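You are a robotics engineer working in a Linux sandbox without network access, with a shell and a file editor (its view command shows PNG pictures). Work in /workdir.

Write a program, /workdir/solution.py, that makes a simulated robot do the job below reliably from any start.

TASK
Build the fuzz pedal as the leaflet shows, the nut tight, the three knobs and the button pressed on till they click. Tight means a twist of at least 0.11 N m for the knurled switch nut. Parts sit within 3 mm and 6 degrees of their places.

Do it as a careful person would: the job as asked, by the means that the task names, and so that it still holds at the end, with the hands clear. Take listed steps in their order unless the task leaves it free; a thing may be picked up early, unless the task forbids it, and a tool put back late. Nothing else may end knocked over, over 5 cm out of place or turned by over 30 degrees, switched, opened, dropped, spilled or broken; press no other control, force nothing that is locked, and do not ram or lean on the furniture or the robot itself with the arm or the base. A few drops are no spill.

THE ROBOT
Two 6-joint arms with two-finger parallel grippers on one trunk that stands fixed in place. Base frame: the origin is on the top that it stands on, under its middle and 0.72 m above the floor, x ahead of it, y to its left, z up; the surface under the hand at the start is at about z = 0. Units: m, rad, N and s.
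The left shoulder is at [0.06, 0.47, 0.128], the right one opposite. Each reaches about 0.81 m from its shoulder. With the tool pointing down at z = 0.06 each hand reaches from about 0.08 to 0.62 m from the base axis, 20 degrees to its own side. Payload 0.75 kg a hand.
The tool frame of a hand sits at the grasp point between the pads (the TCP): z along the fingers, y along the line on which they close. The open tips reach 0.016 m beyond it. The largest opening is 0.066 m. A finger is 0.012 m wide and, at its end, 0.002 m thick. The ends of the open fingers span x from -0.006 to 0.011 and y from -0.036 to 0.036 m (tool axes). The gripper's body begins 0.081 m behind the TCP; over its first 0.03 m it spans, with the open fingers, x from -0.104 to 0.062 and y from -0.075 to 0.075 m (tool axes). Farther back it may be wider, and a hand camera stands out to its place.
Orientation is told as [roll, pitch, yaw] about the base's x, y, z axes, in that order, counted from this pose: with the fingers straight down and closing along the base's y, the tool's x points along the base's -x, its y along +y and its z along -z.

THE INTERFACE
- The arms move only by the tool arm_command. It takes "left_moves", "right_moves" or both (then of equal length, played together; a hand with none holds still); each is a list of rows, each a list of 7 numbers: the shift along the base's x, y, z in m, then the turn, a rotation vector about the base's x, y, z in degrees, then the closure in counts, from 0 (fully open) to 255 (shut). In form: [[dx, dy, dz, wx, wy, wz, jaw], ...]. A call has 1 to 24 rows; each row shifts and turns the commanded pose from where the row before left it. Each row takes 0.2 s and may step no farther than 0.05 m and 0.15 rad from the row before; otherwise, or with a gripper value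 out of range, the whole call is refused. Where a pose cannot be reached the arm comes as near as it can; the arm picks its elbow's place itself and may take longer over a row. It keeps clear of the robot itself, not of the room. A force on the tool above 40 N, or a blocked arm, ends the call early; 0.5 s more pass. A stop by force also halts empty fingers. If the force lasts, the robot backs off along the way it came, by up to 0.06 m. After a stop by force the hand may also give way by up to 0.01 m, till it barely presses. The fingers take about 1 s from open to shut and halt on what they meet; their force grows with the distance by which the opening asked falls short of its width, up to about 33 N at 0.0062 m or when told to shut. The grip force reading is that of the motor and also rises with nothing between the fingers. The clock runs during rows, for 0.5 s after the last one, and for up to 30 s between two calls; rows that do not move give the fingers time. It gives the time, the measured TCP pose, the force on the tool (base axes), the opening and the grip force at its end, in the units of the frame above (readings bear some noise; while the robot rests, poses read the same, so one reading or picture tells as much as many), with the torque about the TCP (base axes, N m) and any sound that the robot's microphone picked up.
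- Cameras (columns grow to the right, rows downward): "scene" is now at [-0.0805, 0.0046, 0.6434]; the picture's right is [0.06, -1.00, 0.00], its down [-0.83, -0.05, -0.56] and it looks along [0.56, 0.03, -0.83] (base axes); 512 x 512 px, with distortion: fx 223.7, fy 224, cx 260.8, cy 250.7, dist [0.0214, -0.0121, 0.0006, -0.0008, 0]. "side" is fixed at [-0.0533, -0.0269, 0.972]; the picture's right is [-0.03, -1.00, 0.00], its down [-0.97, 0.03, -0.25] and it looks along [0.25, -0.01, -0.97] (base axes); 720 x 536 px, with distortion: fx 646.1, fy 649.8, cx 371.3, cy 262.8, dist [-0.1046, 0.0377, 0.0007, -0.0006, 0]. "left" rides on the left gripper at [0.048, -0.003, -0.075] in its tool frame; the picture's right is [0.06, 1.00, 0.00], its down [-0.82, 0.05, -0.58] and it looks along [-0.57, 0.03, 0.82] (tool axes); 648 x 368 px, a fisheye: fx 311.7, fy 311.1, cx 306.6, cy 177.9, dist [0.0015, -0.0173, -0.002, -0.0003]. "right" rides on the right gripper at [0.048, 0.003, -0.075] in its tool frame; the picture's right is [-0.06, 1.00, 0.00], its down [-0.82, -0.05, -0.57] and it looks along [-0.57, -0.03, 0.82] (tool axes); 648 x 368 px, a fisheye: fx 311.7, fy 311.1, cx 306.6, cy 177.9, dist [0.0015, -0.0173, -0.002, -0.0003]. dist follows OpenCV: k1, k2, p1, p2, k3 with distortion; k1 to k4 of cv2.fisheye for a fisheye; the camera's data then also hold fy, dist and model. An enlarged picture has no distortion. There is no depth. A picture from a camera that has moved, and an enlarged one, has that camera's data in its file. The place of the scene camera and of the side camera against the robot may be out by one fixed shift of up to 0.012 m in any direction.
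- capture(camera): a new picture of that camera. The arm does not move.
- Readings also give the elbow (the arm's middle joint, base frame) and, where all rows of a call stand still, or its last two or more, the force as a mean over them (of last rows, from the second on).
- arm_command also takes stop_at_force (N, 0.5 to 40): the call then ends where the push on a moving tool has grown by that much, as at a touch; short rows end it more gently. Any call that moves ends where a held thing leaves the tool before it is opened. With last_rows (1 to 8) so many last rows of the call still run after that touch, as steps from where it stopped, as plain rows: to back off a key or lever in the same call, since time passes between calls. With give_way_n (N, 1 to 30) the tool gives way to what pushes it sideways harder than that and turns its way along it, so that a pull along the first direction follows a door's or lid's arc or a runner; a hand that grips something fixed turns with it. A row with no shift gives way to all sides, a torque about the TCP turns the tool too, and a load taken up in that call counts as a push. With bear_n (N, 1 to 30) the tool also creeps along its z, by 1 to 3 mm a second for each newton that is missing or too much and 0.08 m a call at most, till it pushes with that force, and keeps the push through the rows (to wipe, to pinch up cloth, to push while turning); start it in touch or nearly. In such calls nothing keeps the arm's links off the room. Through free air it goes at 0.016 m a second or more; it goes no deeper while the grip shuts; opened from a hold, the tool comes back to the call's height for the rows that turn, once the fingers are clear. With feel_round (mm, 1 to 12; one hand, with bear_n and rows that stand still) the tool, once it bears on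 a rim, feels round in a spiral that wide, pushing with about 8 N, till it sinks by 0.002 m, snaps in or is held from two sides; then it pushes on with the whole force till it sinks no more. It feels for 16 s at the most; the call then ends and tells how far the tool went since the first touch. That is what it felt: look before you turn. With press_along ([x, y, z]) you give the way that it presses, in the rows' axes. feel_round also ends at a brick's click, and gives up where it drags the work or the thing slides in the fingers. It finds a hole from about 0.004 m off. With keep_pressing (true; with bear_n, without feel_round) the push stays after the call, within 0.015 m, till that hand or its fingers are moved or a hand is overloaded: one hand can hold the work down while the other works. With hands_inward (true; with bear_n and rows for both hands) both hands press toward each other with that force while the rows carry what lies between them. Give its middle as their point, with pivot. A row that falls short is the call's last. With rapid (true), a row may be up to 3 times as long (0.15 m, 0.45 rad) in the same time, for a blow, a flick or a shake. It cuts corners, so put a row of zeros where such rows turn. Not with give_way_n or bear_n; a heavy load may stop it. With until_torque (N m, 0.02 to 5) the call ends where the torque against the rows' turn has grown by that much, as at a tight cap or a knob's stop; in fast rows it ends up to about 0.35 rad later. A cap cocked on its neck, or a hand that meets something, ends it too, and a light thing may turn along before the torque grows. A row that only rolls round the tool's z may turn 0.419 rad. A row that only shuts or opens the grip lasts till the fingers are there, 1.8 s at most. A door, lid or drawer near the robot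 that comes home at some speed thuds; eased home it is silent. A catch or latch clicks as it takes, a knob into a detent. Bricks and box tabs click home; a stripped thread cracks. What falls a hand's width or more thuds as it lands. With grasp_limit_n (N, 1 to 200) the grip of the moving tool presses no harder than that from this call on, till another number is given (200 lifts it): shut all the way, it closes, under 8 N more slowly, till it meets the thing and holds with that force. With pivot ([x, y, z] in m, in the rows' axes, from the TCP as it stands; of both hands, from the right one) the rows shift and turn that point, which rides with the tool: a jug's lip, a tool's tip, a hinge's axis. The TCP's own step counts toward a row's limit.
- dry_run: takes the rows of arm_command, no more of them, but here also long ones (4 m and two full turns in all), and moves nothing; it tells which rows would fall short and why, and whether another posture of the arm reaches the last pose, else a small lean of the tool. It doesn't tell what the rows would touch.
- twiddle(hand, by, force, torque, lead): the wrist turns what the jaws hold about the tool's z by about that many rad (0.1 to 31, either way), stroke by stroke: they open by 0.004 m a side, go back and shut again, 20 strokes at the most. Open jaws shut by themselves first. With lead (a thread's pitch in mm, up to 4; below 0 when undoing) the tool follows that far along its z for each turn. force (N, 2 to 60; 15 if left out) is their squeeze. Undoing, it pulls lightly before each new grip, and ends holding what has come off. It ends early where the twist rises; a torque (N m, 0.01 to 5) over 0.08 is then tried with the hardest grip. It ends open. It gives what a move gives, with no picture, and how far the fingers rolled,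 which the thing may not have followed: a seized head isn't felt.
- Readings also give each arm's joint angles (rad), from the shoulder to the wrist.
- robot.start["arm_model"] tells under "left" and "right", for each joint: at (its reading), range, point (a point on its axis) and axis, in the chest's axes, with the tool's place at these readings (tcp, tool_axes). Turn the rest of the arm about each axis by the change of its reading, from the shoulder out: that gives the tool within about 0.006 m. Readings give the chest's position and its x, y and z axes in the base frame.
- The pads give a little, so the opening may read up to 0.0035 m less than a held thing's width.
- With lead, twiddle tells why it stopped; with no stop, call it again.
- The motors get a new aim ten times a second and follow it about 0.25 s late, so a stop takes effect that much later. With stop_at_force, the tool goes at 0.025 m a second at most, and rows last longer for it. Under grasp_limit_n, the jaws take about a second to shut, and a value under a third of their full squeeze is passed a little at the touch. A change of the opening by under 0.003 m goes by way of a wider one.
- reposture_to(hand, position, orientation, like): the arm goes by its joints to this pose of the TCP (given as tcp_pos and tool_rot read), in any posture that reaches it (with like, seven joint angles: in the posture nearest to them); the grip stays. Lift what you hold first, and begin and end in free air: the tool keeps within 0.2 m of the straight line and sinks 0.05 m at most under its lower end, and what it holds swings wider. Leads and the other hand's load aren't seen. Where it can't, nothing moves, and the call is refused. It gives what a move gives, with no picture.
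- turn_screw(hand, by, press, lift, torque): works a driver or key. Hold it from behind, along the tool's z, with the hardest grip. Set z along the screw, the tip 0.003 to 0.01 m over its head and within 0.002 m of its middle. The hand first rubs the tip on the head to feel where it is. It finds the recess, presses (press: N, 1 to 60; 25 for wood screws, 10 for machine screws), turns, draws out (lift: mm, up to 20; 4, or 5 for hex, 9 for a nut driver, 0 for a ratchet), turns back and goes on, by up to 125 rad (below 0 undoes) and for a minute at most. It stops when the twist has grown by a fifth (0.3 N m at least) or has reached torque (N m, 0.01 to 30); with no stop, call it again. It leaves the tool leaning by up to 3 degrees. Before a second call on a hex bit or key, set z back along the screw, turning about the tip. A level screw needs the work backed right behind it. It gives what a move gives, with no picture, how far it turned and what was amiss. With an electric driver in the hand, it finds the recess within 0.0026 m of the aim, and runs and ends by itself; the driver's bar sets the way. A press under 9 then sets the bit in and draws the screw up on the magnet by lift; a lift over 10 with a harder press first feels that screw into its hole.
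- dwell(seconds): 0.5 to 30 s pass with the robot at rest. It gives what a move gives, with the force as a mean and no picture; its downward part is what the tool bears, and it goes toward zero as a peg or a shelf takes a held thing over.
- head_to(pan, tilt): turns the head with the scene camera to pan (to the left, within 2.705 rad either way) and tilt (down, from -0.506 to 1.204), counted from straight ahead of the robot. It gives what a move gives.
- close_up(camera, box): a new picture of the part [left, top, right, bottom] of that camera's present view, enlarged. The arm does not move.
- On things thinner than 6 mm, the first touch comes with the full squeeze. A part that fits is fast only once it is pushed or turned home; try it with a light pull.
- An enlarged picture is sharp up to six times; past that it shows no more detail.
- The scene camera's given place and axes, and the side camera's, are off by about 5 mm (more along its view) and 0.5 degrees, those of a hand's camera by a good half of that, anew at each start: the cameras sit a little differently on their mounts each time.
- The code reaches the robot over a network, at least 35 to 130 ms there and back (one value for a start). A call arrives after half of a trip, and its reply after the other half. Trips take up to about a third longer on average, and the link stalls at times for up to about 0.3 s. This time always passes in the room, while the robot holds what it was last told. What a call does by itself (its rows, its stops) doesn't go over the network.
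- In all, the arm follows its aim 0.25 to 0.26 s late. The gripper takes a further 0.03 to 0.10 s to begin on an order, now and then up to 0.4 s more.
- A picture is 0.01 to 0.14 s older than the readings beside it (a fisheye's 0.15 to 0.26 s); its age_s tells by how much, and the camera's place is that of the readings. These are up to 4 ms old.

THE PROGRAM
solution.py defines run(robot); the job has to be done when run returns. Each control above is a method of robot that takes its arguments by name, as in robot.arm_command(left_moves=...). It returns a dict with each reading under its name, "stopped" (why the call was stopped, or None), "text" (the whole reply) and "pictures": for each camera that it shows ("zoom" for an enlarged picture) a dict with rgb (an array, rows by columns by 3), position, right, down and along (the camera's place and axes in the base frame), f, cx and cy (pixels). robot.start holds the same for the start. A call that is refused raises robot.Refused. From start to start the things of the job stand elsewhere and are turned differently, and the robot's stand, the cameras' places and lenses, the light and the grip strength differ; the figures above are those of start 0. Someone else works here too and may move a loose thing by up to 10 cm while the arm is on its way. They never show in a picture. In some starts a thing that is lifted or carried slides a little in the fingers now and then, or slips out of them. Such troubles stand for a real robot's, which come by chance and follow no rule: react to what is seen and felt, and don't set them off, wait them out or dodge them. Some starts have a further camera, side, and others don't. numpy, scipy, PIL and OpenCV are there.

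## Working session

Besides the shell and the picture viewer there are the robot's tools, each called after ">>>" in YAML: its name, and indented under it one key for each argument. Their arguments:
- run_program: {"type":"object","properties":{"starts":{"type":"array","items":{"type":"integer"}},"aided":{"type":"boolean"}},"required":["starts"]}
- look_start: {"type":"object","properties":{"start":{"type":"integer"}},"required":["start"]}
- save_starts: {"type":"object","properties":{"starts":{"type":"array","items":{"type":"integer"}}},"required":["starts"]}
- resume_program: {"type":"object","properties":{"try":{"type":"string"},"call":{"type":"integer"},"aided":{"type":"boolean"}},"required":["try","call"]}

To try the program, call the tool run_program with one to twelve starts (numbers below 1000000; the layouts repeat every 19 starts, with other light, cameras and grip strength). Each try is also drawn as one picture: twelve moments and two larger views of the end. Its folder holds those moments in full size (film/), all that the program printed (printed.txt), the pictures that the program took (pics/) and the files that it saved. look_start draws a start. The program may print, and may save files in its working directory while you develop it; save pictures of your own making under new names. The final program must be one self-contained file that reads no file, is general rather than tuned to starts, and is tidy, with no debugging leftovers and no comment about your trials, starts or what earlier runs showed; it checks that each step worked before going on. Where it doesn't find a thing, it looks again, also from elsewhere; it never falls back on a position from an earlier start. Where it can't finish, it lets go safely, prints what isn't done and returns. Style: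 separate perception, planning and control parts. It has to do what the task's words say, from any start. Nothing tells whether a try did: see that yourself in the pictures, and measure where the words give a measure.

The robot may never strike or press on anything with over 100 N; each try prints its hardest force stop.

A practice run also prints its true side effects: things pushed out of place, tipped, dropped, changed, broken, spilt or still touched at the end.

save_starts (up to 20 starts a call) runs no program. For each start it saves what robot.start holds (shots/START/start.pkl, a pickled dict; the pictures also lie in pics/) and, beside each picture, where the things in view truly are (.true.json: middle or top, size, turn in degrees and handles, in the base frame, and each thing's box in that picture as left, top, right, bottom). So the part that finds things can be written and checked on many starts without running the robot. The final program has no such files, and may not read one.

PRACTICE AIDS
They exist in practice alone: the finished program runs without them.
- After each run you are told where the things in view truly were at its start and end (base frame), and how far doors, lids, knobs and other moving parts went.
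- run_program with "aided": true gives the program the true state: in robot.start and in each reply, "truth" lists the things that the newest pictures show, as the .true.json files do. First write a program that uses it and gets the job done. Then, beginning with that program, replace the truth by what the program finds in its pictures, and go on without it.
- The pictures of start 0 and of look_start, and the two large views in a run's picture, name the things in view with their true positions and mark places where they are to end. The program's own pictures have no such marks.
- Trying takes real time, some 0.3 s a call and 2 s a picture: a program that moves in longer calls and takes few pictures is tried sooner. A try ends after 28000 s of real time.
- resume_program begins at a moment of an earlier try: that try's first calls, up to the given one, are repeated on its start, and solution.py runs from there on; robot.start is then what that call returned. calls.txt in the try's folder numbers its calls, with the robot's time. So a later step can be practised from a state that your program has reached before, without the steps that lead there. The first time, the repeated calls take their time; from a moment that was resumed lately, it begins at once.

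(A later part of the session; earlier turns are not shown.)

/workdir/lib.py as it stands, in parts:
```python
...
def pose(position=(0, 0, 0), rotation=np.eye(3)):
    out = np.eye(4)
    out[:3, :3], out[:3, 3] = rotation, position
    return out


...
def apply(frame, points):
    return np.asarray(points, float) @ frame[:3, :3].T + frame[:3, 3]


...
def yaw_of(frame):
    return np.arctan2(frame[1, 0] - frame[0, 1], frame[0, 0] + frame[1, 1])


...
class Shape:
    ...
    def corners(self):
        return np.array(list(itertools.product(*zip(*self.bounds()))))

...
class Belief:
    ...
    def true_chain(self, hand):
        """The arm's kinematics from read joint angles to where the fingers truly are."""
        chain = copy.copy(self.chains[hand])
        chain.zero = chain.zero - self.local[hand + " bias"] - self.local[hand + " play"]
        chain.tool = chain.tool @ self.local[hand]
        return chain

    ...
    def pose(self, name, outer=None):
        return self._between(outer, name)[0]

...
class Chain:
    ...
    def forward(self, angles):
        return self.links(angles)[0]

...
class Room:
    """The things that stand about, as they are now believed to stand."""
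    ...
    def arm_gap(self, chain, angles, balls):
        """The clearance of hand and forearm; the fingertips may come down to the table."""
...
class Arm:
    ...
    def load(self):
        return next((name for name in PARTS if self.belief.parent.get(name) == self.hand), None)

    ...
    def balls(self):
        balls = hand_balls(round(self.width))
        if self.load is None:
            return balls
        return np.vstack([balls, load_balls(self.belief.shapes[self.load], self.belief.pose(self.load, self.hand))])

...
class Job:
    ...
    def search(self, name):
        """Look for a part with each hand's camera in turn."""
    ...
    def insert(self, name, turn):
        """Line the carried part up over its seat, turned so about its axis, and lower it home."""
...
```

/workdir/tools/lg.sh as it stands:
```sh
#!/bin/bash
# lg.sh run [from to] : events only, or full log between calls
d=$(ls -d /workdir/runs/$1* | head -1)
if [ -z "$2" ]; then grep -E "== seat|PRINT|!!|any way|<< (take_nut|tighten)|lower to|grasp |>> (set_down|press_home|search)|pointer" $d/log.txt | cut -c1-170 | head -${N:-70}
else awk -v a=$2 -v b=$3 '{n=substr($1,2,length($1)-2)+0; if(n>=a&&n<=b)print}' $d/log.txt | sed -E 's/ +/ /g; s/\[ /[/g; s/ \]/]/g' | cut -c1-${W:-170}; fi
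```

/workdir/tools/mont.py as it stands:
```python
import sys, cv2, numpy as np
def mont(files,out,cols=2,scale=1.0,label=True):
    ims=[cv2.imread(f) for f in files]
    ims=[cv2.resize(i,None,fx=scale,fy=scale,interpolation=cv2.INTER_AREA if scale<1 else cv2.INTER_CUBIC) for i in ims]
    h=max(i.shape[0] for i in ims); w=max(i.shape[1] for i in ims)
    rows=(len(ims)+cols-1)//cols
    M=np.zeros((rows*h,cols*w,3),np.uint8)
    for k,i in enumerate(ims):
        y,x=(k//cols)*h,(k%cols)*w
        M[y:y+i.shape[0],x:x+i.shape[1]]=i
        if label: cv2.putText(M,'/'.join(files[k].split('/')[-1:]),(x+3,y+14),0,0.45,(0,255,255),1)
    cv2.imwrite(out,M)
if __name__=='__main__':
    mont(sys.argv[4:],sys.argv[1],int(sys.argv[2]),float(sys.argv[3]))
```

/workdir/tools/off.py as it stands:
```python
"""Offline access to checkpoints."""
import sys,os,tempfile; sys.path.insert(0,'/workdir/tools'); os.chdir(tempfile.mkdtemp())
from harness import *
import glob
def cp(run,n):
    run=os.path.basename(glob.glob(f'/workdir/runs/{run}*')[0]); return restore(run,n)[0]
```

View /workdir/v/a.jpg

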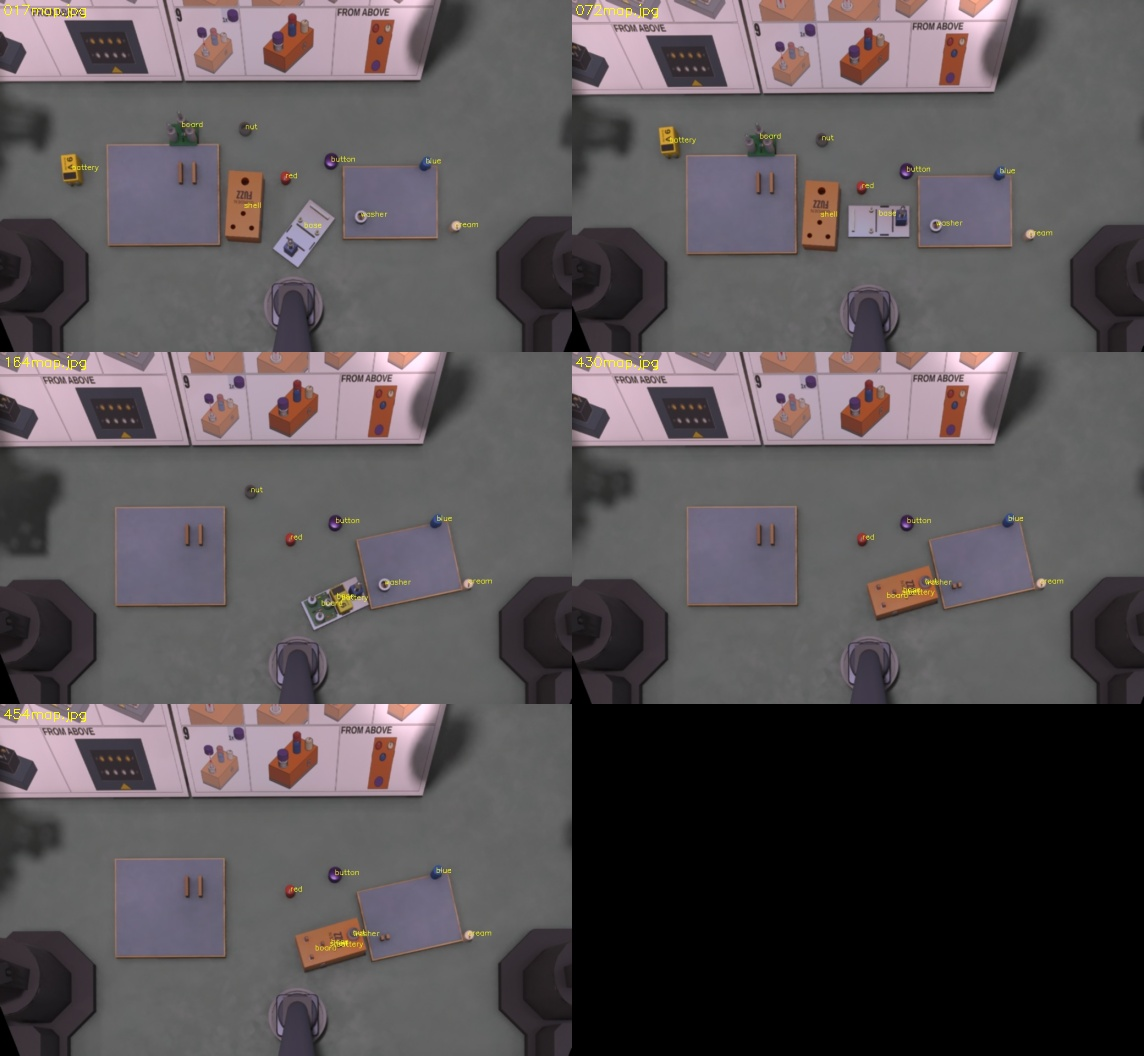

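```bash
cd /workdir && W=140 tools/lg.sh 031_start2 144 150 | grep -v push; ls runs/031_start2/cp_1*; cat > /tmp/t.py <<'E'
import sys; sys.path.insert(0,'/workdir/tools')
from off import *
job=cp('031_start2',148); arm=job.arm; B=job.belief
f=open('/workdir/runs/031_start2/moves.pkl','rb'); R=[]
while True:
    try: R.append(pickle.load(f))
    except EOFError: break
r=[r for r in R if r['n']==149][0]; ch=B.true_chain('left'); room=Room(B); balls=arm.balls()
for q in [r['q0'],*r['aims']]:
    T=ch.forward(q); S=T@B.pose('shell','left'); print((T[:3,3]*1000).round(),'shell low',(apply(S,PARTS['shell'].shape.corners())[:,2].min()*1000).round(),'yaw',round(yaw_of(S)/DEG),'gap',round(room.arm_gap(ch,q,balls)*1000,1))
print(B.pose('base')[:3,3],yaw_of(B.pose('base'))/DEG)
E
python3 /tmp/t.py
```

```text
[144] t=218 l 7 [6.6 0.1 -34.6] p [201.3 76.9 33.] F [-0.8, -2.7, 4.5] Tz 0.1 w 66.0 0.0 
[145] fit shell 0.83 111 chi 0 f441 innov [0.4 0.3 0. 0.1 0.1 0.] sd [1.6 1.1 1.1 1.5 1.5 1.5] 0.2s
[146] t=219 l 3 [0.1 0.3 -2.7] p [202.3 77.7 30.2] F [0.4, -2.5, 5.2] Tz -0.01 w 66.0 0.1 
[147] t=221 l 1 [0. 0. 0.] p [202.2 77.8 29.9] F [-1.0, -2.2, 6.7] Tz 0.06 w 57.2 33.0 
[148] t=223 l 7 [-0.3 -3.9 53.6] p [202.4 79.4 68.1] F [0.0, -0.4, -10.2] Tz -0.1 w 57.2 32.8 
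[148] == step shell t=223
[148] >> deliver shell
[149] fit shell 0.83 109 chi 0 f429 innov [0.6 -0.2 0.3 -0.2 -0. 0.4] sd [1.3 1.2 1.2 3.4 3.4 3.4] 0.3s
[149] >> insert shell
[150] t=228 l 17 [-109.3 -131. 22.3] p [96.6 -53.1 98.3] F [-1.3, 16.5, -3.1] Tz -0.03 w 57.2 32.7 
runs/031_start2/cp_104.pkl
runs/031_start2/cp_114.pkl
runs/031_start2/cp_138.pkl
runs/031_start2/cp_148.pkl
runs/031_start2/cp_164.pkl
runs/031_start2/cp_17.pkl
runs/031_start2/cp_196.pkl
[201.  85.  66.] shell low 36.0 yaw 86 gap 24.3
[199.  77.  65.] shell low 34.0 yaw 83 gap 20.5
[192.  69.  67.] shell low 36.0 yaw 77 gap 12.4
[184.  59.  70.] shell low 38.0 yaw 71 gap 4.1
[176.  49.  72.] shell low 41.0 yaw 65 gap 5.9
[168.  40.  75.] shell low 43.0 yaw 58 gap 2.2
[161.  30.  77.] shell low 45.0 yaw 52 gap 2.8
[153.  20.  79.] shell low 47.0 yaw 46 gap 3.6
[145.  11.  82.] shell low 50.0 yaw 39 gap 6.0
[137.   1.  84.] shell low 52.0 yaw 33 gap 8.3
[130.  -8.  87.] shell low 55.0 yaw 27 gap 9.0
[122. -18.  89.] shell low 57.0 yaw 20 gap 1.4
[114. -28.  92.] shell low 60.0 yaw 14 gap -5.2
[106. -37.  94.] shell low 63.0 yaw 8 gap -10.9
[100. -46.  96.] shell low 65.0 yaw 2 gap -14.8
[ 95. -51.  97.] shell low 67.0 yaw -1 gap -17.0
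[ 0.17 -0.02  0.  ] -0.16978256485820611
```

```bash
cd /workdir && for a in "0 338 347" "4 374 383" "5 780 791" "9 280 290"; do set -- $a; echo "--- $1"; W=125 tools/lg.sh 031_start$1 $2 $3 | grep -vE "push|PRINT|trouble|recover"; done
```

```text
--- 0
[338] t=435 r 5 [0. -0. -0.] {'bear_n': 16, 'keep_pressing': True} p [219.8 -34.1 52.8] F [-0.5, -0.2, 20.2] Tz 0.12 w 19.4 3
[339] t=437 r 3 [0. 0. 0.] {'bear_n': 2} p [219.8 -35.2 52.9] F [-2.3, -6.8, 1.3] Tz -0.01 w 19.4 33.0 
[340] t=438 r 1 [0. 0. 0.] p [220. -39. 51.9] F [-1.3, -5.8, 3.8] Tz 0.06 w 29.9 0.3 
[341] t=439 r 3 [0.8 -2.2 6.2] p [218.8 -40.7 52.3] F [-1.5, -7.3, -3.4] Tz -0.01 w 30.6 0.5 
[341] << tighten False
[341] == seat idle 0.06 bear 16 true [-0.4 0.5 1.5 0. 0. -133.] tilt 0
[341] >> take_nut
[342] t=441 r 10 [-0.3 -0.1 0.] p [220.9 -40.3 52.4] F [3.8, 9.7, 1.8] Tz 0.02 w 30.1 0.0 
[343] fit shell 0.71 105 chi 229 f532 innov [0.9 2.6 -1.2 2.7 5. -1.1] sd [1.8 1.6 0.9 0.2 0.3 1.1] 0.1s
[344] fit shell 0.75 112 chi 185 f470 innov [1.1 2.3 -1.1 2.7 5. -1.2] sd [6.2 6.1 0.9 0.2 0.3 6.] 0.5s
[344] >> find_among shell base
[346] fit shell 0.77 131 chi 189 f512 innov [0.5 -0.4 -1. 2.5 5. 0.2] sd [3.3 3.2 0.9 0.2 0.3 3.] 0.2s
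[346] << find_among False
[347] fit switch 0.76 22 chi 3 f1594 innov [2.1 -2. -0.7 -0.2 0.2 1.4] sd [2.8 2.3 0.9 0.2 0.3 2.8] 0.1s
--- 4
[374] t=486 l 5 [-0. 0. -0.] {'bear_n': 16, 'keep_pressing': True} p [177.1 0.5 20.5] F [-7.5, 4.4, 16.5] Tz 0.21 w 0.0 17.5 
[375] t=488 l 5 [-0. 0. -0.] {'bear_n': 16, 'keep_pressing': True} p [175.3 1.9 20.3] F [-7.2, 1.4, 19.1] Tz 0.13 w 0.0 18.1 
[376] t=489 l 3 [0. 0. 0.] {'bear_n': 2} p [188.3 6.6 20.1] F [1.5, -4.5, 1.6] Tz 0.06 w 0.0 18.3 
[377] t=490 l 1 [0. 0. 0.] p [197.9 10.7 20.8] F [-0.4, 3.2, 3.5] Tz -0.03 w 29.5 0.1 
[378] t=491 l 3 [10.2 1.9 8.2] p [201.2 15.3 20.8] F [-2.8, 5.0, -2.0] Tz -0.03 w 29.6 0.0 
[378] << tighten False
[378] == seat idle 0.07 bear 16 true [-0.7 0.1 2.5 0. 0. 3.] tilt 0
[378] >> take_nut
[379] t=494 l 10 [0.1 0.2 -0.] p [200.3 11.5 23.9] F [-0.2, -4.9, 0.6] Tz -0.04 w 29.9 0.0 
[380] fit shell 0.19 12 chi 19 f397 innov [-5.2 -4.3 -0.9 -0.2 1. -2.2] sd [1.7 1.7 1. 0.3 0.2 1.1] 0.2s
[381] fit shell 0.15 11 chi 28 f342 innov [-12.7 -7.3 -5.1 -1. -0.1 -4.6] sd [6.1 6.2 1. 0.3 0.2 6.] 0.2s
[381] >> find_among shell base
[382] << find_among False
[383] fit switch 0.22 10 chi 20 f1091 innov [7.7 -3.2 -0.5 -0.6 -0.8 4.2] sd [2.6 2.4 1. 0.3 0.3 2.7] 0.1s
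--- 5
[780] t=990 l 5 [-0. 0. -0.] {'bear_n': 16, 'keep_pressing': True} p [213.8 96.8 16.8] F [3.0, -5.4, 18.6] Tz -0.02 w 0.0 25.
[781] t=992 l 5 [-0. 0. -0.] {'bear_n': 16, 'keep_pressing': True} p [211.2 96.4 16.5] F [1.8, -9.3, 17.1] Tz 0.01 w 0.0 25.7
[782] t=993 l 5 [-0. 0. -0.] {'bear_n': 16, 'keep_pressing': True} p [209.4 96.6 16.2] F [-1.8, -1.6, 16.4] Tz 0.23 w 0.0 25.
[783] t=995 l 5 [-0. 0. -0.] {'bear_n': 16, 'keep_pressing': True} p [208.3 96.8 15.9] F [-0.4, -7.3, 16.6] Tz 0.16 w 0.0 25.
[784] t=996 l 3 [0. 0. 0.] {'bear_n': 2} p [208.4 98.6 16.] F [0.2, -7.8, 4.6] Tz 0.06 w 0.0 25.0 
[785] t=997 l 1 [0. 0. 0.] p [214. 99.9 17.4] F [3.7, -8.3, 4.1] Tz 0.03 w 29.2 0.1 
[786] t=999 l 3 [6.1 -0.1 7.6] p [215.3 106.7 17.2] F [0.9, -2.0, -0.2] Tz 0.07 w 30.2 0.0 
[786] << tighten False
[786] == seat idle 0.06 bear 16 true [-0.5 -0.8 0.5 0. 0. -112.] tilt 0
[786] >> take_nut
[787] t=1001 l 10 [0.1 0.1 -0.] p [217.9 108.3 17.5] F [0.6, 0.1, -1.5] Tz 0.05 w 30.2 0.1 
[788] fit shell 0.25 27 chi 46 f444 innov [-1.3 9.2 -0. 0.3 -0.3 -2.9] sd [1.7 1.5 0.8 0.2 0.3 1.1] 0.2s
[789] fit shell 0.16 15 chi 30 f369 innov [9.8 -21.9 2.9 -0.2 0.3 -6.3] sd [6.2 6.1 0.8 0.2 0.3 6.] 0.3s
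[789] >> find_among shell base
[790] << find_among False
[791] fit switch 0.07 3 chi 34 f1088 innov [-12.4 0.1 0.6 -0.4 0.7 -6.2] sd [2.8 2.3 0.8 0.2 0.3 2.9] 0.1s
--- 9
[280] t=382 l 3 [-2.4 1. -8.5] p [246.4 18.1 56.] F [0.8, -1.6, 2.5] Tz -0.02 w 30.4 0.1 
[281] t=384 l 3 [1.5 -2.9 9.6] p [246.5 17.8 59.6] F [-3.9, 8.3, -3.5] Tz -0.06 w 30.4 0.1 
[282] t=385 l 3 [0.6 -1.4 0.3] p [247. 15.6 60.7] F [0.0, -1.4, 0.9] Tz 0.01 w 30.4 0.0 
[282] << take_nut 5.33
[283] t=386 l 1 [0. 0. 0.] {'grasp_limit_n': 15} p [247.3 15.6 60.8] F [0.0, -0.9, 0.5] Tz -0.01 w 20.1 12.8 
[284] t=390 l 14 [-0.1 0. -0.] {'bear_n': 3} p [248.3 12.1 53.5] F [-4.4, 10.8, 5.1] Tz 0.02 w 19.3 15.2 
[285] t=391 l 1 [0. 0. 0.] {'grasp_limit_n': 200} p [247.2 12.3 50.3] F [-2.7, 7.1, 3.6] Tz -0.02 w 30.4 0.0 
[285] >> take_nut
[286] t=394 l 14 [0.1 -0. 0.] p [244.7 9.4 50.] F [-0.3, -3.8, 4.9] Tz -0.09 w 30.6 0.9 
[287] fit shell 0.03 6 chi 25 f549 innov [-5.4 -4. 0. -0.4 0.4 3.6] sd [1.7 1.5 0.9 0.2 0.3 1.1] 0.1s
[288] fit shell 0.12 7 chi 37 f469 innov [28. -10.6 3.4 -0.2 0.4 -0.1] sd [6.2 6.1 0.9 0.2 0.3 6.] 0.4s
[288] >> find_among shell base
[289] << find_among False
[290] fit switch 0.63 23 chi 21 f1791 innov [-5. 8. -0.2 0.1 -0.3 -3.2] sd [2.7 2.3 0.9 0.3 0.3 2.8] 0.1s
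```

```bash
cd /workdir && f() { W=140 tools/lg.sh 031_start$1 $2 $3 | grep -vE "push|PRINT|trouble|recover" | sed "s/{'bear_n': [0-9]*, 'keep_pressing': True}/B/; s/\[-*0\.[0-9]* -*0\.[0-9]* -*0\.[0-9]*\] B/B/" ; }; f 4 356 373;  grep -E "<< (take_nut|tighten)" runs/031_start5/log.txt | awk '{printf "%s%s ",$1,$4}'; echo; f 5 398 424
```

```text
[356] t=458 l 5 [-7.4 -3.7 5.7] p [205.9 16.1 58.4] F [-1.8, 8.1, -2.2] Tz 0.06 w 29.7 0.1 
[357] t=460 l 5 [-3.6 -1.5 0.6] p [201.4 13.2 60.1] F [-2.6, 9.0, -2.6] Tz -0.04 w 29.9 0.1 
[358] t=461 l 3 [-1.8 2. -3.7] p [200.8 13.1 60.] F [-1.5, 9.6, -2.5] Tz 0.02 w 29.9 0.0 
[359] t=462 l 3 [-0.7 0.5 0.5] p [200.5 13. 60.] F [0.6, -0.6, 0.0] Tz -0.03 w 29.9 0.1 
[360] t=463 l 3 [-0.9 -0.2 0.] p [200.1 12.8 60.] F [0.1, -0.3, 1.0] Tz -0.02 w 29.9 0.0 
[360] << take_nut 1.04
[360] >> tighten
[361] t=464 l 1 [0. 0. 0.] p [199.4 12.7 60.] F [-0.8, 2.0, 0.2] Tz -0.04 w 0.0 18.0 
[362] t=467 l 8 B p [195.7 9.4 24.8] F [-1.7, 2.8, 13.6] Tz -0.05 w 0.0 17.4 
[363] t=468 l 5 B p [193.1 8. 20.] F [-3.6, 11.2, 17.6] Tz 0.01 w 0.0 18.0 
[364] t=470 l 5 B p [192.7 7.7 20.1] F [-5.3, 10.8, 18.2] Tz 0.07 w 0.0 18.5 
[365] t=471 l 5 B p [191.9 7.6 20.] F [-5.4, 9.4, 18.4] Tz 0.12 w 0.0 17.7 
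[366] t=473 l 5 B p [191.6 7.7 20.] F [-6.1, 15.1, 15.7] Tz 0.11 w 0.0 18.3 
[367] t=475 l 5 B p [191.4 7.1 20.1] F [-6.1, 13.4, 14.7] Tz 0.01 w 0.0 18.1 
[368] t=476 l 5 B p [190.6 4.2 20.1] F [-2.6, 3.2, 17.0] Tz 0.02 w 0.0 18.0 
[369] t=478 l 5 B p [188.8 2.1 20.2] F [-4.8, 6.3, 16.5] Tz 0.09 w 0.0 17.7 
[370] t=479 l 5 B p [186.4 0.7 20.4] F [-2.1, -2.9, 22.6] Tz 0.04 w 0.0 18.0 
[371] t=481 l 5 B p [184.1 0.1 20.6] F [-2.5, -5.6, 17.5] Tz 0.0 w 0.0 18.1 
[372] t=482 l 5 B p [181.6 -0.2 20.5] F [-3.3, -4.4, 16.9] Tz 0.14 w 0.0 18.3 
[373] t=484 l 5 B p [179.4 -0.1 20.3] F [-5.6, 2.1, 17.4] Tz 0.16 w 0.0 18.0 
[267]5.46 [279]4.86 [289]4.11 [302]3.02 [313]2.35 [326]2.37 [340]1.72 [354]1.67 [364]0.76 [382]False [389]0.18 [409]False [417]-0.44 [443]False [452]-0.36 [461]False [469]-0.61 [480]False [486]-0.49 [495]False [502]-0.46 [510]False [517]-0.17 [526]False [549]-0.17 [558]False [565]-0.52 [574]False [582]-0.45 [591]False [600]-0.52 [609]False [617]-0.52 [626]False [634]-0.22 [640]False [647]-0.49 [657]False [667]-0.28 [673]False [680]-0.46 [689]False [696]-0.42 [703]False [710]-0.62 [719]False [727]-0.65 [736]False [742]-0.44 [760]False [768]0.04 [786]False [816]-0.54 [825]False [834]-0.52 [841]True 
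[398] t=526 l 5 B p [209.8 75.5 52.8] F [-0.8, 4.8, 19.0] Tz 0.02 w 19.0 33.4 
[399] t=527 l 5 B p [210.1 75.3 53.] F [-2.0, 4.2, 20.7] Tz 0.09 w 19.0 33.3 
[400] t=529 l 5 B p [210.1 75.2 53.1] F [-3.0, 7.9, 16.5] Tz 0.13 w 19.0 33.0 
[401] t=531 l 5 B p [210.2 74.9 53.1] F [-2.9, 8.2, 20.6] Tz 0.13 w 19.0 33.2 
[402] t=532 l 5 B p [210.2 74.7 53.] F [-1.8, 5.7, 19.7] Tz 0.31 w 18.8 33.1 
[403] t=534 l 5 B p [210.1 74.5 53.] F [-2.3, 5.4, 19.0] Tz 0.3 w 18.8 32.9 
[404] fit shell 0.59 58 chi 14 f453 innov [-1.5 0.2 3.5 7. 3. -3.] sd [4.3 4.2 4.1 2. 2. 8.] 0.3s
[404] turn of shell 3.0
[405] t=536 l 5 B p [210. 74.4 53.1] F [-0.8, 0.5, 20.6] Tz 0.28 w 19.1 33.0 
[406] fit shell 0.89 85 chi 0 f497 innov [-2. 0.3 0.3 -0.1 -0.6 -2.5] sd [4.3 4.2 4.1 2. 2. 8.] 0.3s
[406] turn of shell 2.5
[407] t=537 l 3 [0. 0. 0.] {'bear_n': 2} p [209.3 75.6 53.1] F [-0.9, 2.9, 0.8] Tz 0.25 w 19.1 33.1 
[408] t=538 l 1 [0. 0. 0.] p [208.9 77.5 52.4] F [-1.8, 4.7, 1.5] Tz 0.05 w 30.0 0.1 
[409] t=540 l 3 [0.2 0.3 7.7] p [206.9 80.6 52.7] F [-0.1, 2.4, -4.7] Tz 0.08 w 30.1 0.1 
[409] << tighten False
[409] == seat idle 0.08 bear 16 true [-0.3 0.5 0.5 0. 0. 44.] tilt 0
[409] >> take_nut
[410] t=542 l 10 [0.1 0.1 -0.] p [206.2 79.3 54.] F [2.0, -4.8, -1.3] Tz -0.08 w 29.9 0.1 
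[411] fit shell 0.81 140 chi 2 f479 innov [-0.2 -1.2 0.1 -0. -0.1 -1.1] sd [1.8 1.5 0.9 0.2 0.3 1.1] 0.2s
[412] fit switch 0.72 28 chi 5 f1771 innov [-0.9 0.5 0.4 -0.1 0.3 -0.5] sd [1.4 0.4 0.4 0.2 0.2 1.9] 0.0s
[413] fit nut 0.80 87 chi 1 f1748 innov [0.2 0.1 -0.9 0.1 -0.1 0.] sd [0.6 0.6 1.2 1.5 1.5 12.2] 0.2s
[414] t=544 l 3 [5.2 -1.2 -5.4] p [211.6 77.9 52.9] F [-4.9, 11.0, 0.1] Tz -0.03 w 29.9 0.0 
[415] t=546 l 3 [-3.5 -2.5 6.9] p [210.1 77.2 56.1] F [-2.8, 7.3, -2.7] Tz 0.0 w 29.9 0.1 
[416] t=547 l 3 [-0.9 2.2 -5.] p [209.1 76.7 54.1] F [3.0, -5.8, 2.8] Tz -0.06 w 29.9 0.1 
[417] t=548 l 3 [3.4 -1.2 4.3] p [209.3 76.8 55.7] F [-3.0, 6.6, -3.1] Tz 0.02 w 29.9 0.1 
[417] << take_nut -0.44
[417] >> tighten
[418] t=549 l 1 [0. 0. 0.] p [209.6 76.8 55.8] F [1.5, -2.7, -0.6] Tz 0.0 w 19.1 32.9 
[419] t=551 l 8 B p [210.1 75.3 53.6] F [-1.2, 5.0, 18.2] Tz -0.22 w 19.0 33.1 
[420] t=553 l 5 B p [210.4 74.2 53.1] F [-1.1, 6.4, 18.4] Tz 0.08 w 18.9 33.1 
[421] t=555 l 5 B p [210. 73.7 53.] F [-4.0, 11.4, 16.6] Tz 0.28 w 19.0 32.8 
[422] t=556 l 5 B p [209. 73.1 53.2] F [-4.8, 10.5, 20.4] Tz 0.24 w 19.5 33.0 
[423] fit shell 0.89 84 chi 1 f462 innov [-0.5 -1. -0.6 -0.1 -2.2 -1.2] sd [4.3 4.1 4.1 2. 2. 8.] 0.3s
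[423] turn of shell 1.2
[424] t=558 l 5 B p [207.6 72.8 53.2] F [-5.1, 9.3, 17.3] Tz 0.3 w 19.2 33.1 
```

```bash
cd /workdir && cat > tools/tz.py <<'E'
import re,sys,glob
for d in sorted(sum((glob.glob(f'/workdir/runs/{a}*') for a in sys.argv[1:]),[])):
    on=False; gap=None; n=0
    for l in open(d+'/log.txt'):
        if '<< take_nut' in l: gap=l.split()[-1]
        if '>> tighten' in l: on=True; S=[]; Z=[]; W=[]; T=[]; n0=l.split()[0]
        elif on and '== seat idle' in l:
            on=False; n+=1
            if n<7: print(d[-7:],n0,'gap',gap,'idle',l.split()[4],'dz %.1f'%(min(Z[1:-2])-Z[0]),'w',W[0],max(W[1:-2]),' '.join(S[1:-3]),'|',' '.join(T),ok)
        elif on:
            m=re.search(r' p \[(.*?)\] F.*Tz (\S+) w (\S+)',l)
            if m: S.append('%d'%round(float(m[2])*100)); Z.append(float(m[1].split()[2])); W.append(float(m[3]))
            if 'turn of' in l: T.append(l.split()[-1])
            if '<< tighten' in l: ok=l.split()[-1]
E
python3 tools/tz.py 029 030 031;  W=140 tools/lg.sh 031_start4 345 356 | grep -v push
```

```text
_start7 [289] gap 0.58 idle 0.08 dz -3.8 w 19.9 19.2 -3 17 6 14 17 16 16 15 17 22 14 13 14 10 |  False
_start7 [316] gap 0.59 idle 0.07 dz -5.2 w 19.2 19.1 -2 0 14 10 10 16 21 10 17 20 13 11 23 24 | 7.1 False
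_start7 [342] gap 0.3 idle 0.07 dz -3.5 w 19.4 19.6 -15 18 25 21 37 33 37 | 5.5 6.1 6.9 8.3 True
_start6 [514] gap 0.73 idle 0.06 dz -3.5 w 19.3 19.1 -2 11 5 8 6 11 15 17 19 18 29 27 24 23 | 2.5 2.6 2.7 False
_start6 [543] gap 0.2 idle 0.06 dz -4.4 w 19.5 19.2 0 21 16 12 25 23 26 20 15 6 5 8 19 11 | 1.4 1.6 False
_start6 [571] gap 0.4 idle 0.06 dz -4.5 w 19.2 19.3 -11 6 14 23 33 21 32 34 32 | 0.8 0.3 2.7 7.3 10.9 True
_start0 [299] gap 1.25 idle 0.06 dz -4.1 w 19.9 19.9 7 3 6 5 -1 1 1 8 2 -1 2 11 10 15 |  False
_start0 [323] gap 0.66 idle 0.06 dz -4.4 w 19.3 19.4 -3 4 3 1 0 0 2 5 10 13 10 10 13 12 |  False
_start0 [373] gap 0.2 idle 0.06 dz -3.3 w 19.9 19.0 -3 3 16 12 20 12 21 16 15 11 16 16 19 19 |  False
_start0 [400] gap -0.37 idle 0.06 dz -3.6 w 19.2 19.3 -4 17 23 28 28 41 43 | 1.1 1.0 0.5 True
_start1 [365] gap 0.79 idle 0.06 dz -4.0 w 19.6 19.1 -6 0 5 6 7 12 8 15 10 15 4 9 5 1 |  False
_start1 [391] gap 0.1 idle 0.06 dz -4.8 w 19.8 19.2 -6 -4 1 12 14 13 17 20 17 16 12 13 14 12 |  False
_start1 [416] gap -0.58 idle 0.06 dz -3.0 w 19.0 19.4 -7 9 11 9 19 28 36 44 | 5.4 True
_start2 [366] gap 0.82 idle 0.09 dz -3.5 w 19.2 19.2 -7 -2 -9 -9 -7 -10 -10 13 10 8 10 11 9 21 |  False
_start2 [391] gap 0.22 idle 0.08 dz -6.0 w 19.5 20.2 -6 -9 -5 -13 -9 -7 -10 9 17 27 38 9 26 33 | 0.5 5.2 False
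_start3 [382] gap 0.68 idle 0.09 dz -6.3 w 19.3 19.3 -6 0 -2 16 9 10 9 8 11 -5 -2 2 -5 0 |  False
_start3 [410] gap 0.17 idle 0.08 dz -5.2 w 19.1 19.8 -9 -3 -3 2 3 16 9 11 22 6 16 18 19 29 |  False
_start3 [438] gap -0.64 idle 0.07 dz -3.9 w 19.0 19.0 -6 10 9 40 43 |  True
_start4 [360] gap 1.04 idle 0.07 dz -40.0 w 0.0 0.0 -5 1 7 12 11 1 2 9 4 0 14 16 21 13 |  False
_start4 [419] gap 0.81 idle 0.07 dz -3.0 w 19.5 18.9 1 6 14 11 20 18 21 16 22 20 23 17 15 15 |  False
_start4 [443] gap 0.33 idle 0.07 dz -2.6 w 19.4 19.3 -2 6 8 9 15 13 19 22 15 18 21 21 30 27 | 5.0 5.2 5.3 False
_start4 [472] gap -0.22 idle 0.07 dz -2.6 w 19.2 19.4 -7 16 17 21 24 28 30 39 35 | 2.3 3.4 4.4 5.5 True
_start5 [364] gap 0.76 idle 0.1 dz -3.9 w 19.3 19.0 0 -5 -1 11 4 10 15 21 9 8 8 5 4 -2 |  False
_start5 [389] gap 0.18 idle 0.08 dz -3.1 w 19.0 19.1 -13 -5 -2 -4 -3 -3 -1 2 9 13 13 31 30 28 | 3.0 2.5 False
_start5 [417] gap -0.44 idle 0.08 dz -3.5 w 19.1 19.5 -22 8 28 24 30 33 34 31 56 34 48 5 32 -1 | 1.2 1.6 1.7 3.1 3.6 4.7 5.7 5.0 False
_start5 [452] gap -0.36 idle 0.07 dz -5.0 w 19.6 19.0 -15 4 24 16 0 |  False
_start5 [469] gap -0.61 idle 0.07 dz -4.6 w 19.1 19.0 -17 30 36 24 0 | 1.1 0.4 False
_start5 [486] gap -0.49 idle 0.06 dz -4.3 w 19.2 18.9 -13 7 22 15 4 |  False
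_start8 [467] gap 0.76 idle 0.06 dz -4.5 w 19.3 18.8 3 1 13 6 9 17 16 12 11 16 7 4 18 17 |  False
_start8 [495] gap 0.45 idle 0.06 dz -3.3 w 19.4 19.1 -7 2 10 9 16 19 11 6 18 10 6 12 15 23 |  False
_start8 [519] gap -0.37 idle 0.06 dz -2.9 w 19.6 19.1 -18 12 19 24 32 31 35 24 44 40 | 1.7 2.6 3.3 4.4 5.2 True
_start9 [370] gap 0.81 idle 0.06 dz -3.9 w 19.9 19.3 3 11 11 21 19 28 23 25 20 27 23 22 17 16 | 2.7 2.8 3.8 4.1 False
_start9 [402] gap 0.16 idle 0.06 dz -3.6 w 19.2 19.3 3 15 19 22 26 29 25 31 21 19 14 11 11 16 | 4.2 4.6 5.1 5.5 5.9 False
_start9 [432] gap -0.42 idle 0.06 dz -3.3 w 19.5 19.3 3 11 24 25 32 33 37 40 | 1.8 2.1 2.6 3.3 True
[345] t=444 l 1 [0. 0. 0.] {'grasp_limit_n': 15} p [178.4 33. 61.1] F [-3.8, 11.6, -0.2] Tz 0.04 w 20.2 13.7 
[346] t=447 l 14 [-0.1 -0. 0.] {'bear_n': 3} p [177.2 29.9 53.8] F [0.2, -5.6, 5.1] Tz 0.03 w 19.7 12.4 
[347] t=448 l 1 [0. 0. 0.] {'grasp_limit_n': 200} p [179.9 30.4 53.9] F [1.3, -3.0, 3.9] Tz 0.03 w 29.7 0.1 
[347] >> take_nut
[348] t=451 l 14 [0.1 0. -0.] p [167.6 26.3 50.] F [0.3, -15.2, 0.1] Tz -0.05 w 29.1 0.1 
[349] fit shell 0.41 50 chi 38 f520 innov [6.9 2.4 1. -0. -1.7 -3.6] sd [1.6 1.7 0.9 0.3 0.3 1.1] 0.1s
[350] fit shell 0.43 43 chi 7 f463 innov [7.5 10.3 0.8 0.6 -0.6 -5.6] sd [6.1 6.1 1. 0.3 0.3 6.] 0.3s
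[350] >> find_among shell base
[352] fit shell 0.54 42 chi 20 f521 innov [0.3 14.5 0.6 0.6 -0.3 -1.4] sd [3.3 3.3 1. 0.3 0.2 3.] 0.2s
[352] << find_among True
[353] fit nut 0.10 6 chi 16 f1387 innov [0.2 -2. 3.5 0.4 -1.4 -0.2] sd [0.7 0.7 1.2 1.5 1.5 10.] 0.1s
[354] fit nut 0.73 77 chi 7 f992 innov [-4.4 -6.9 -1.2 0.2 0.7 0.] sd [3. 3. 3.2 8. 8. 12.7] 0.2s
[355] t=456 l 8 [33.7 -14.5 5.9] p [205.6 16.7 57.1] F [-7.3, 16.2, -1.5] Tz 0.09 w 29.4 0.1 
[356] t=458 l 5 [-7.4 -3.7 5.7] p [205.9 16.1 58.4] F [-1.8, 8.1, -2.2] Tz 0.06 w 29.7 0.1 
```

```bash
cd /workdir && grep -lE "until_torque|twiddle" runs/*/log.txt runs/*/printed.txt 2>/dev/null | tr '\n' ' '; echo; grep -hE "until_torque|twiddle" runs/*/log.txt runs/*/printed.txt 2>/dev/null | sed -E 's/ +/ /g' | cut -c1-330 | head -50; python3 tools/mont.py v/a.jpg 4 0.45 runs/031_start5/ov/{404,406,413,423}.jpg $(ls runs/031_start9/ov/{38,41}[0-9].jpg | head -4)
```

```text
runs/012_start7/log.txt runs/014_start7/log.txt runs/015_start7/log.txt runs/017_start7/log.txt 
[136] t=324 twiddle l 0 {'hand': 'left', 'by': 12, 'force': 15, 'lead': 1.0, 'torque': 0.15} p [216.6 53.6 55.8] F [1.3, -5.1, 0.4] Tz 0.01 w 66.1 0.1 fingers rolled: 2.321 | strokes: 5
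[137] twiddled [-0.4 0.8 4.4 -1.1 0.5 3.6] (array([ -0.7, 0. , 6.5, 0. , 0. , -57. ]), 0, [0.042, 0.05])
[138] t=398 twiddle l 0 {'hand': 'left', 'by': 12, 'force': 15, 'lead': 1.0, 'torque': 0.15} p [224.2 53.2 51.2] F [-1.3, 3.6, 1.5] Tz 0.02 w 0.0 2.2 the grip shut on nothing fingers rolled: 0.733 | strokes: 3 | stopped: the grip shut on nothing
[139] twiddled [-0.4 0.8 4.4 -1.1 0.5 3.6] (array([0.7, 1. , 6.5, 0. , 0. , 4. ]), 0, [0.042, 0.05])
[140] t=401 twiddle l 0 {'hand': 'left', 'by': 12, 'force': 15, 'lead': 1.0, 'torque': 0.15} p [224.1 53.1 51.2] F [-0.4, 3.8, 1.1] Tz 0.04 w 0.0 1.7 the jaws are shut, and hold nothing fingers rolled: 0.0 | strokes: 0 | stopped: the jaws are shut, and hold nothing
[141] twiddled [-0.4 0.8 4.4 -1.1 0.5 3.6] (array([ 0.6, -0. , 6.5, 0. , 0. , 4. ]), 0, [0.042, 0.05])
[185] t=236 l 14 [-0.1 0. 0. ] {'until_torque': 0.1, 'bear_n': 3} p [217.8 54.6 53.6] F [-4.6, 13.4, 7.1] Tz 0.12 w 19.3 15.3 
[196] t=254 l 14 [-0.1 0. -0. ] {'until_torque': 0.1} p [223.2 57.7 63.4] F [6.9, -14.7, -3.4] Tz 0.01 w 19.3 15.8 
[206] t=269 l 14 [-0.1 0. -0. ] {'until_torque': 0.1} p [222.8 59.7 56. ] F [4.2, -9.1, 3.8] Tz -0.02 w 19.6 15.1 
[214] t=281 l 14 [-0.1 0. -0. ] {'until_torque': 0.1} p [225.2 59.7 60.2] F [5.3, -11.5, -2.4] Tz -0.01 w 19.9 12.4 
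[225] t=292 l 14 [-0.1 0. -0. ] {'until_torque': 0.1} p [227.4 56.7 59.4] F [2.5, -7.0, 2.3] Tz 0.0 w 20.0 13.0 
[235] t=306 l 14 [-0.1 0. -0. ] {'until_torque': 0.1} p [228.3 58.7 61.1] F [3.9, -10.7, -3.3] Tz -0.02 w 19.5 15.4 
[246] t=320 l 7 [-0. -0.2 -0. ] {'until_torque': 0.1} p [231.8 59.1 57.7] F [-4.3, 11.7, 0.1] Tz 0.06 w 19.7 12.3 
[284] t=358 l 23 [ 0.1 -0.1 -0. ] {'bear_n': 12, 'keep_pressing': True, 'until_torque': 0.15} p [231.9 55. 53.4] F [1.3, -0.1, 1.1] Tz -0.1 w 19.0 29.6 stopped in row 14 (left hand): the torque grew by the amount asked; the commanded pose is now the measured one stopped in row 14 (left hand): the torque grew by the amount asked;
```

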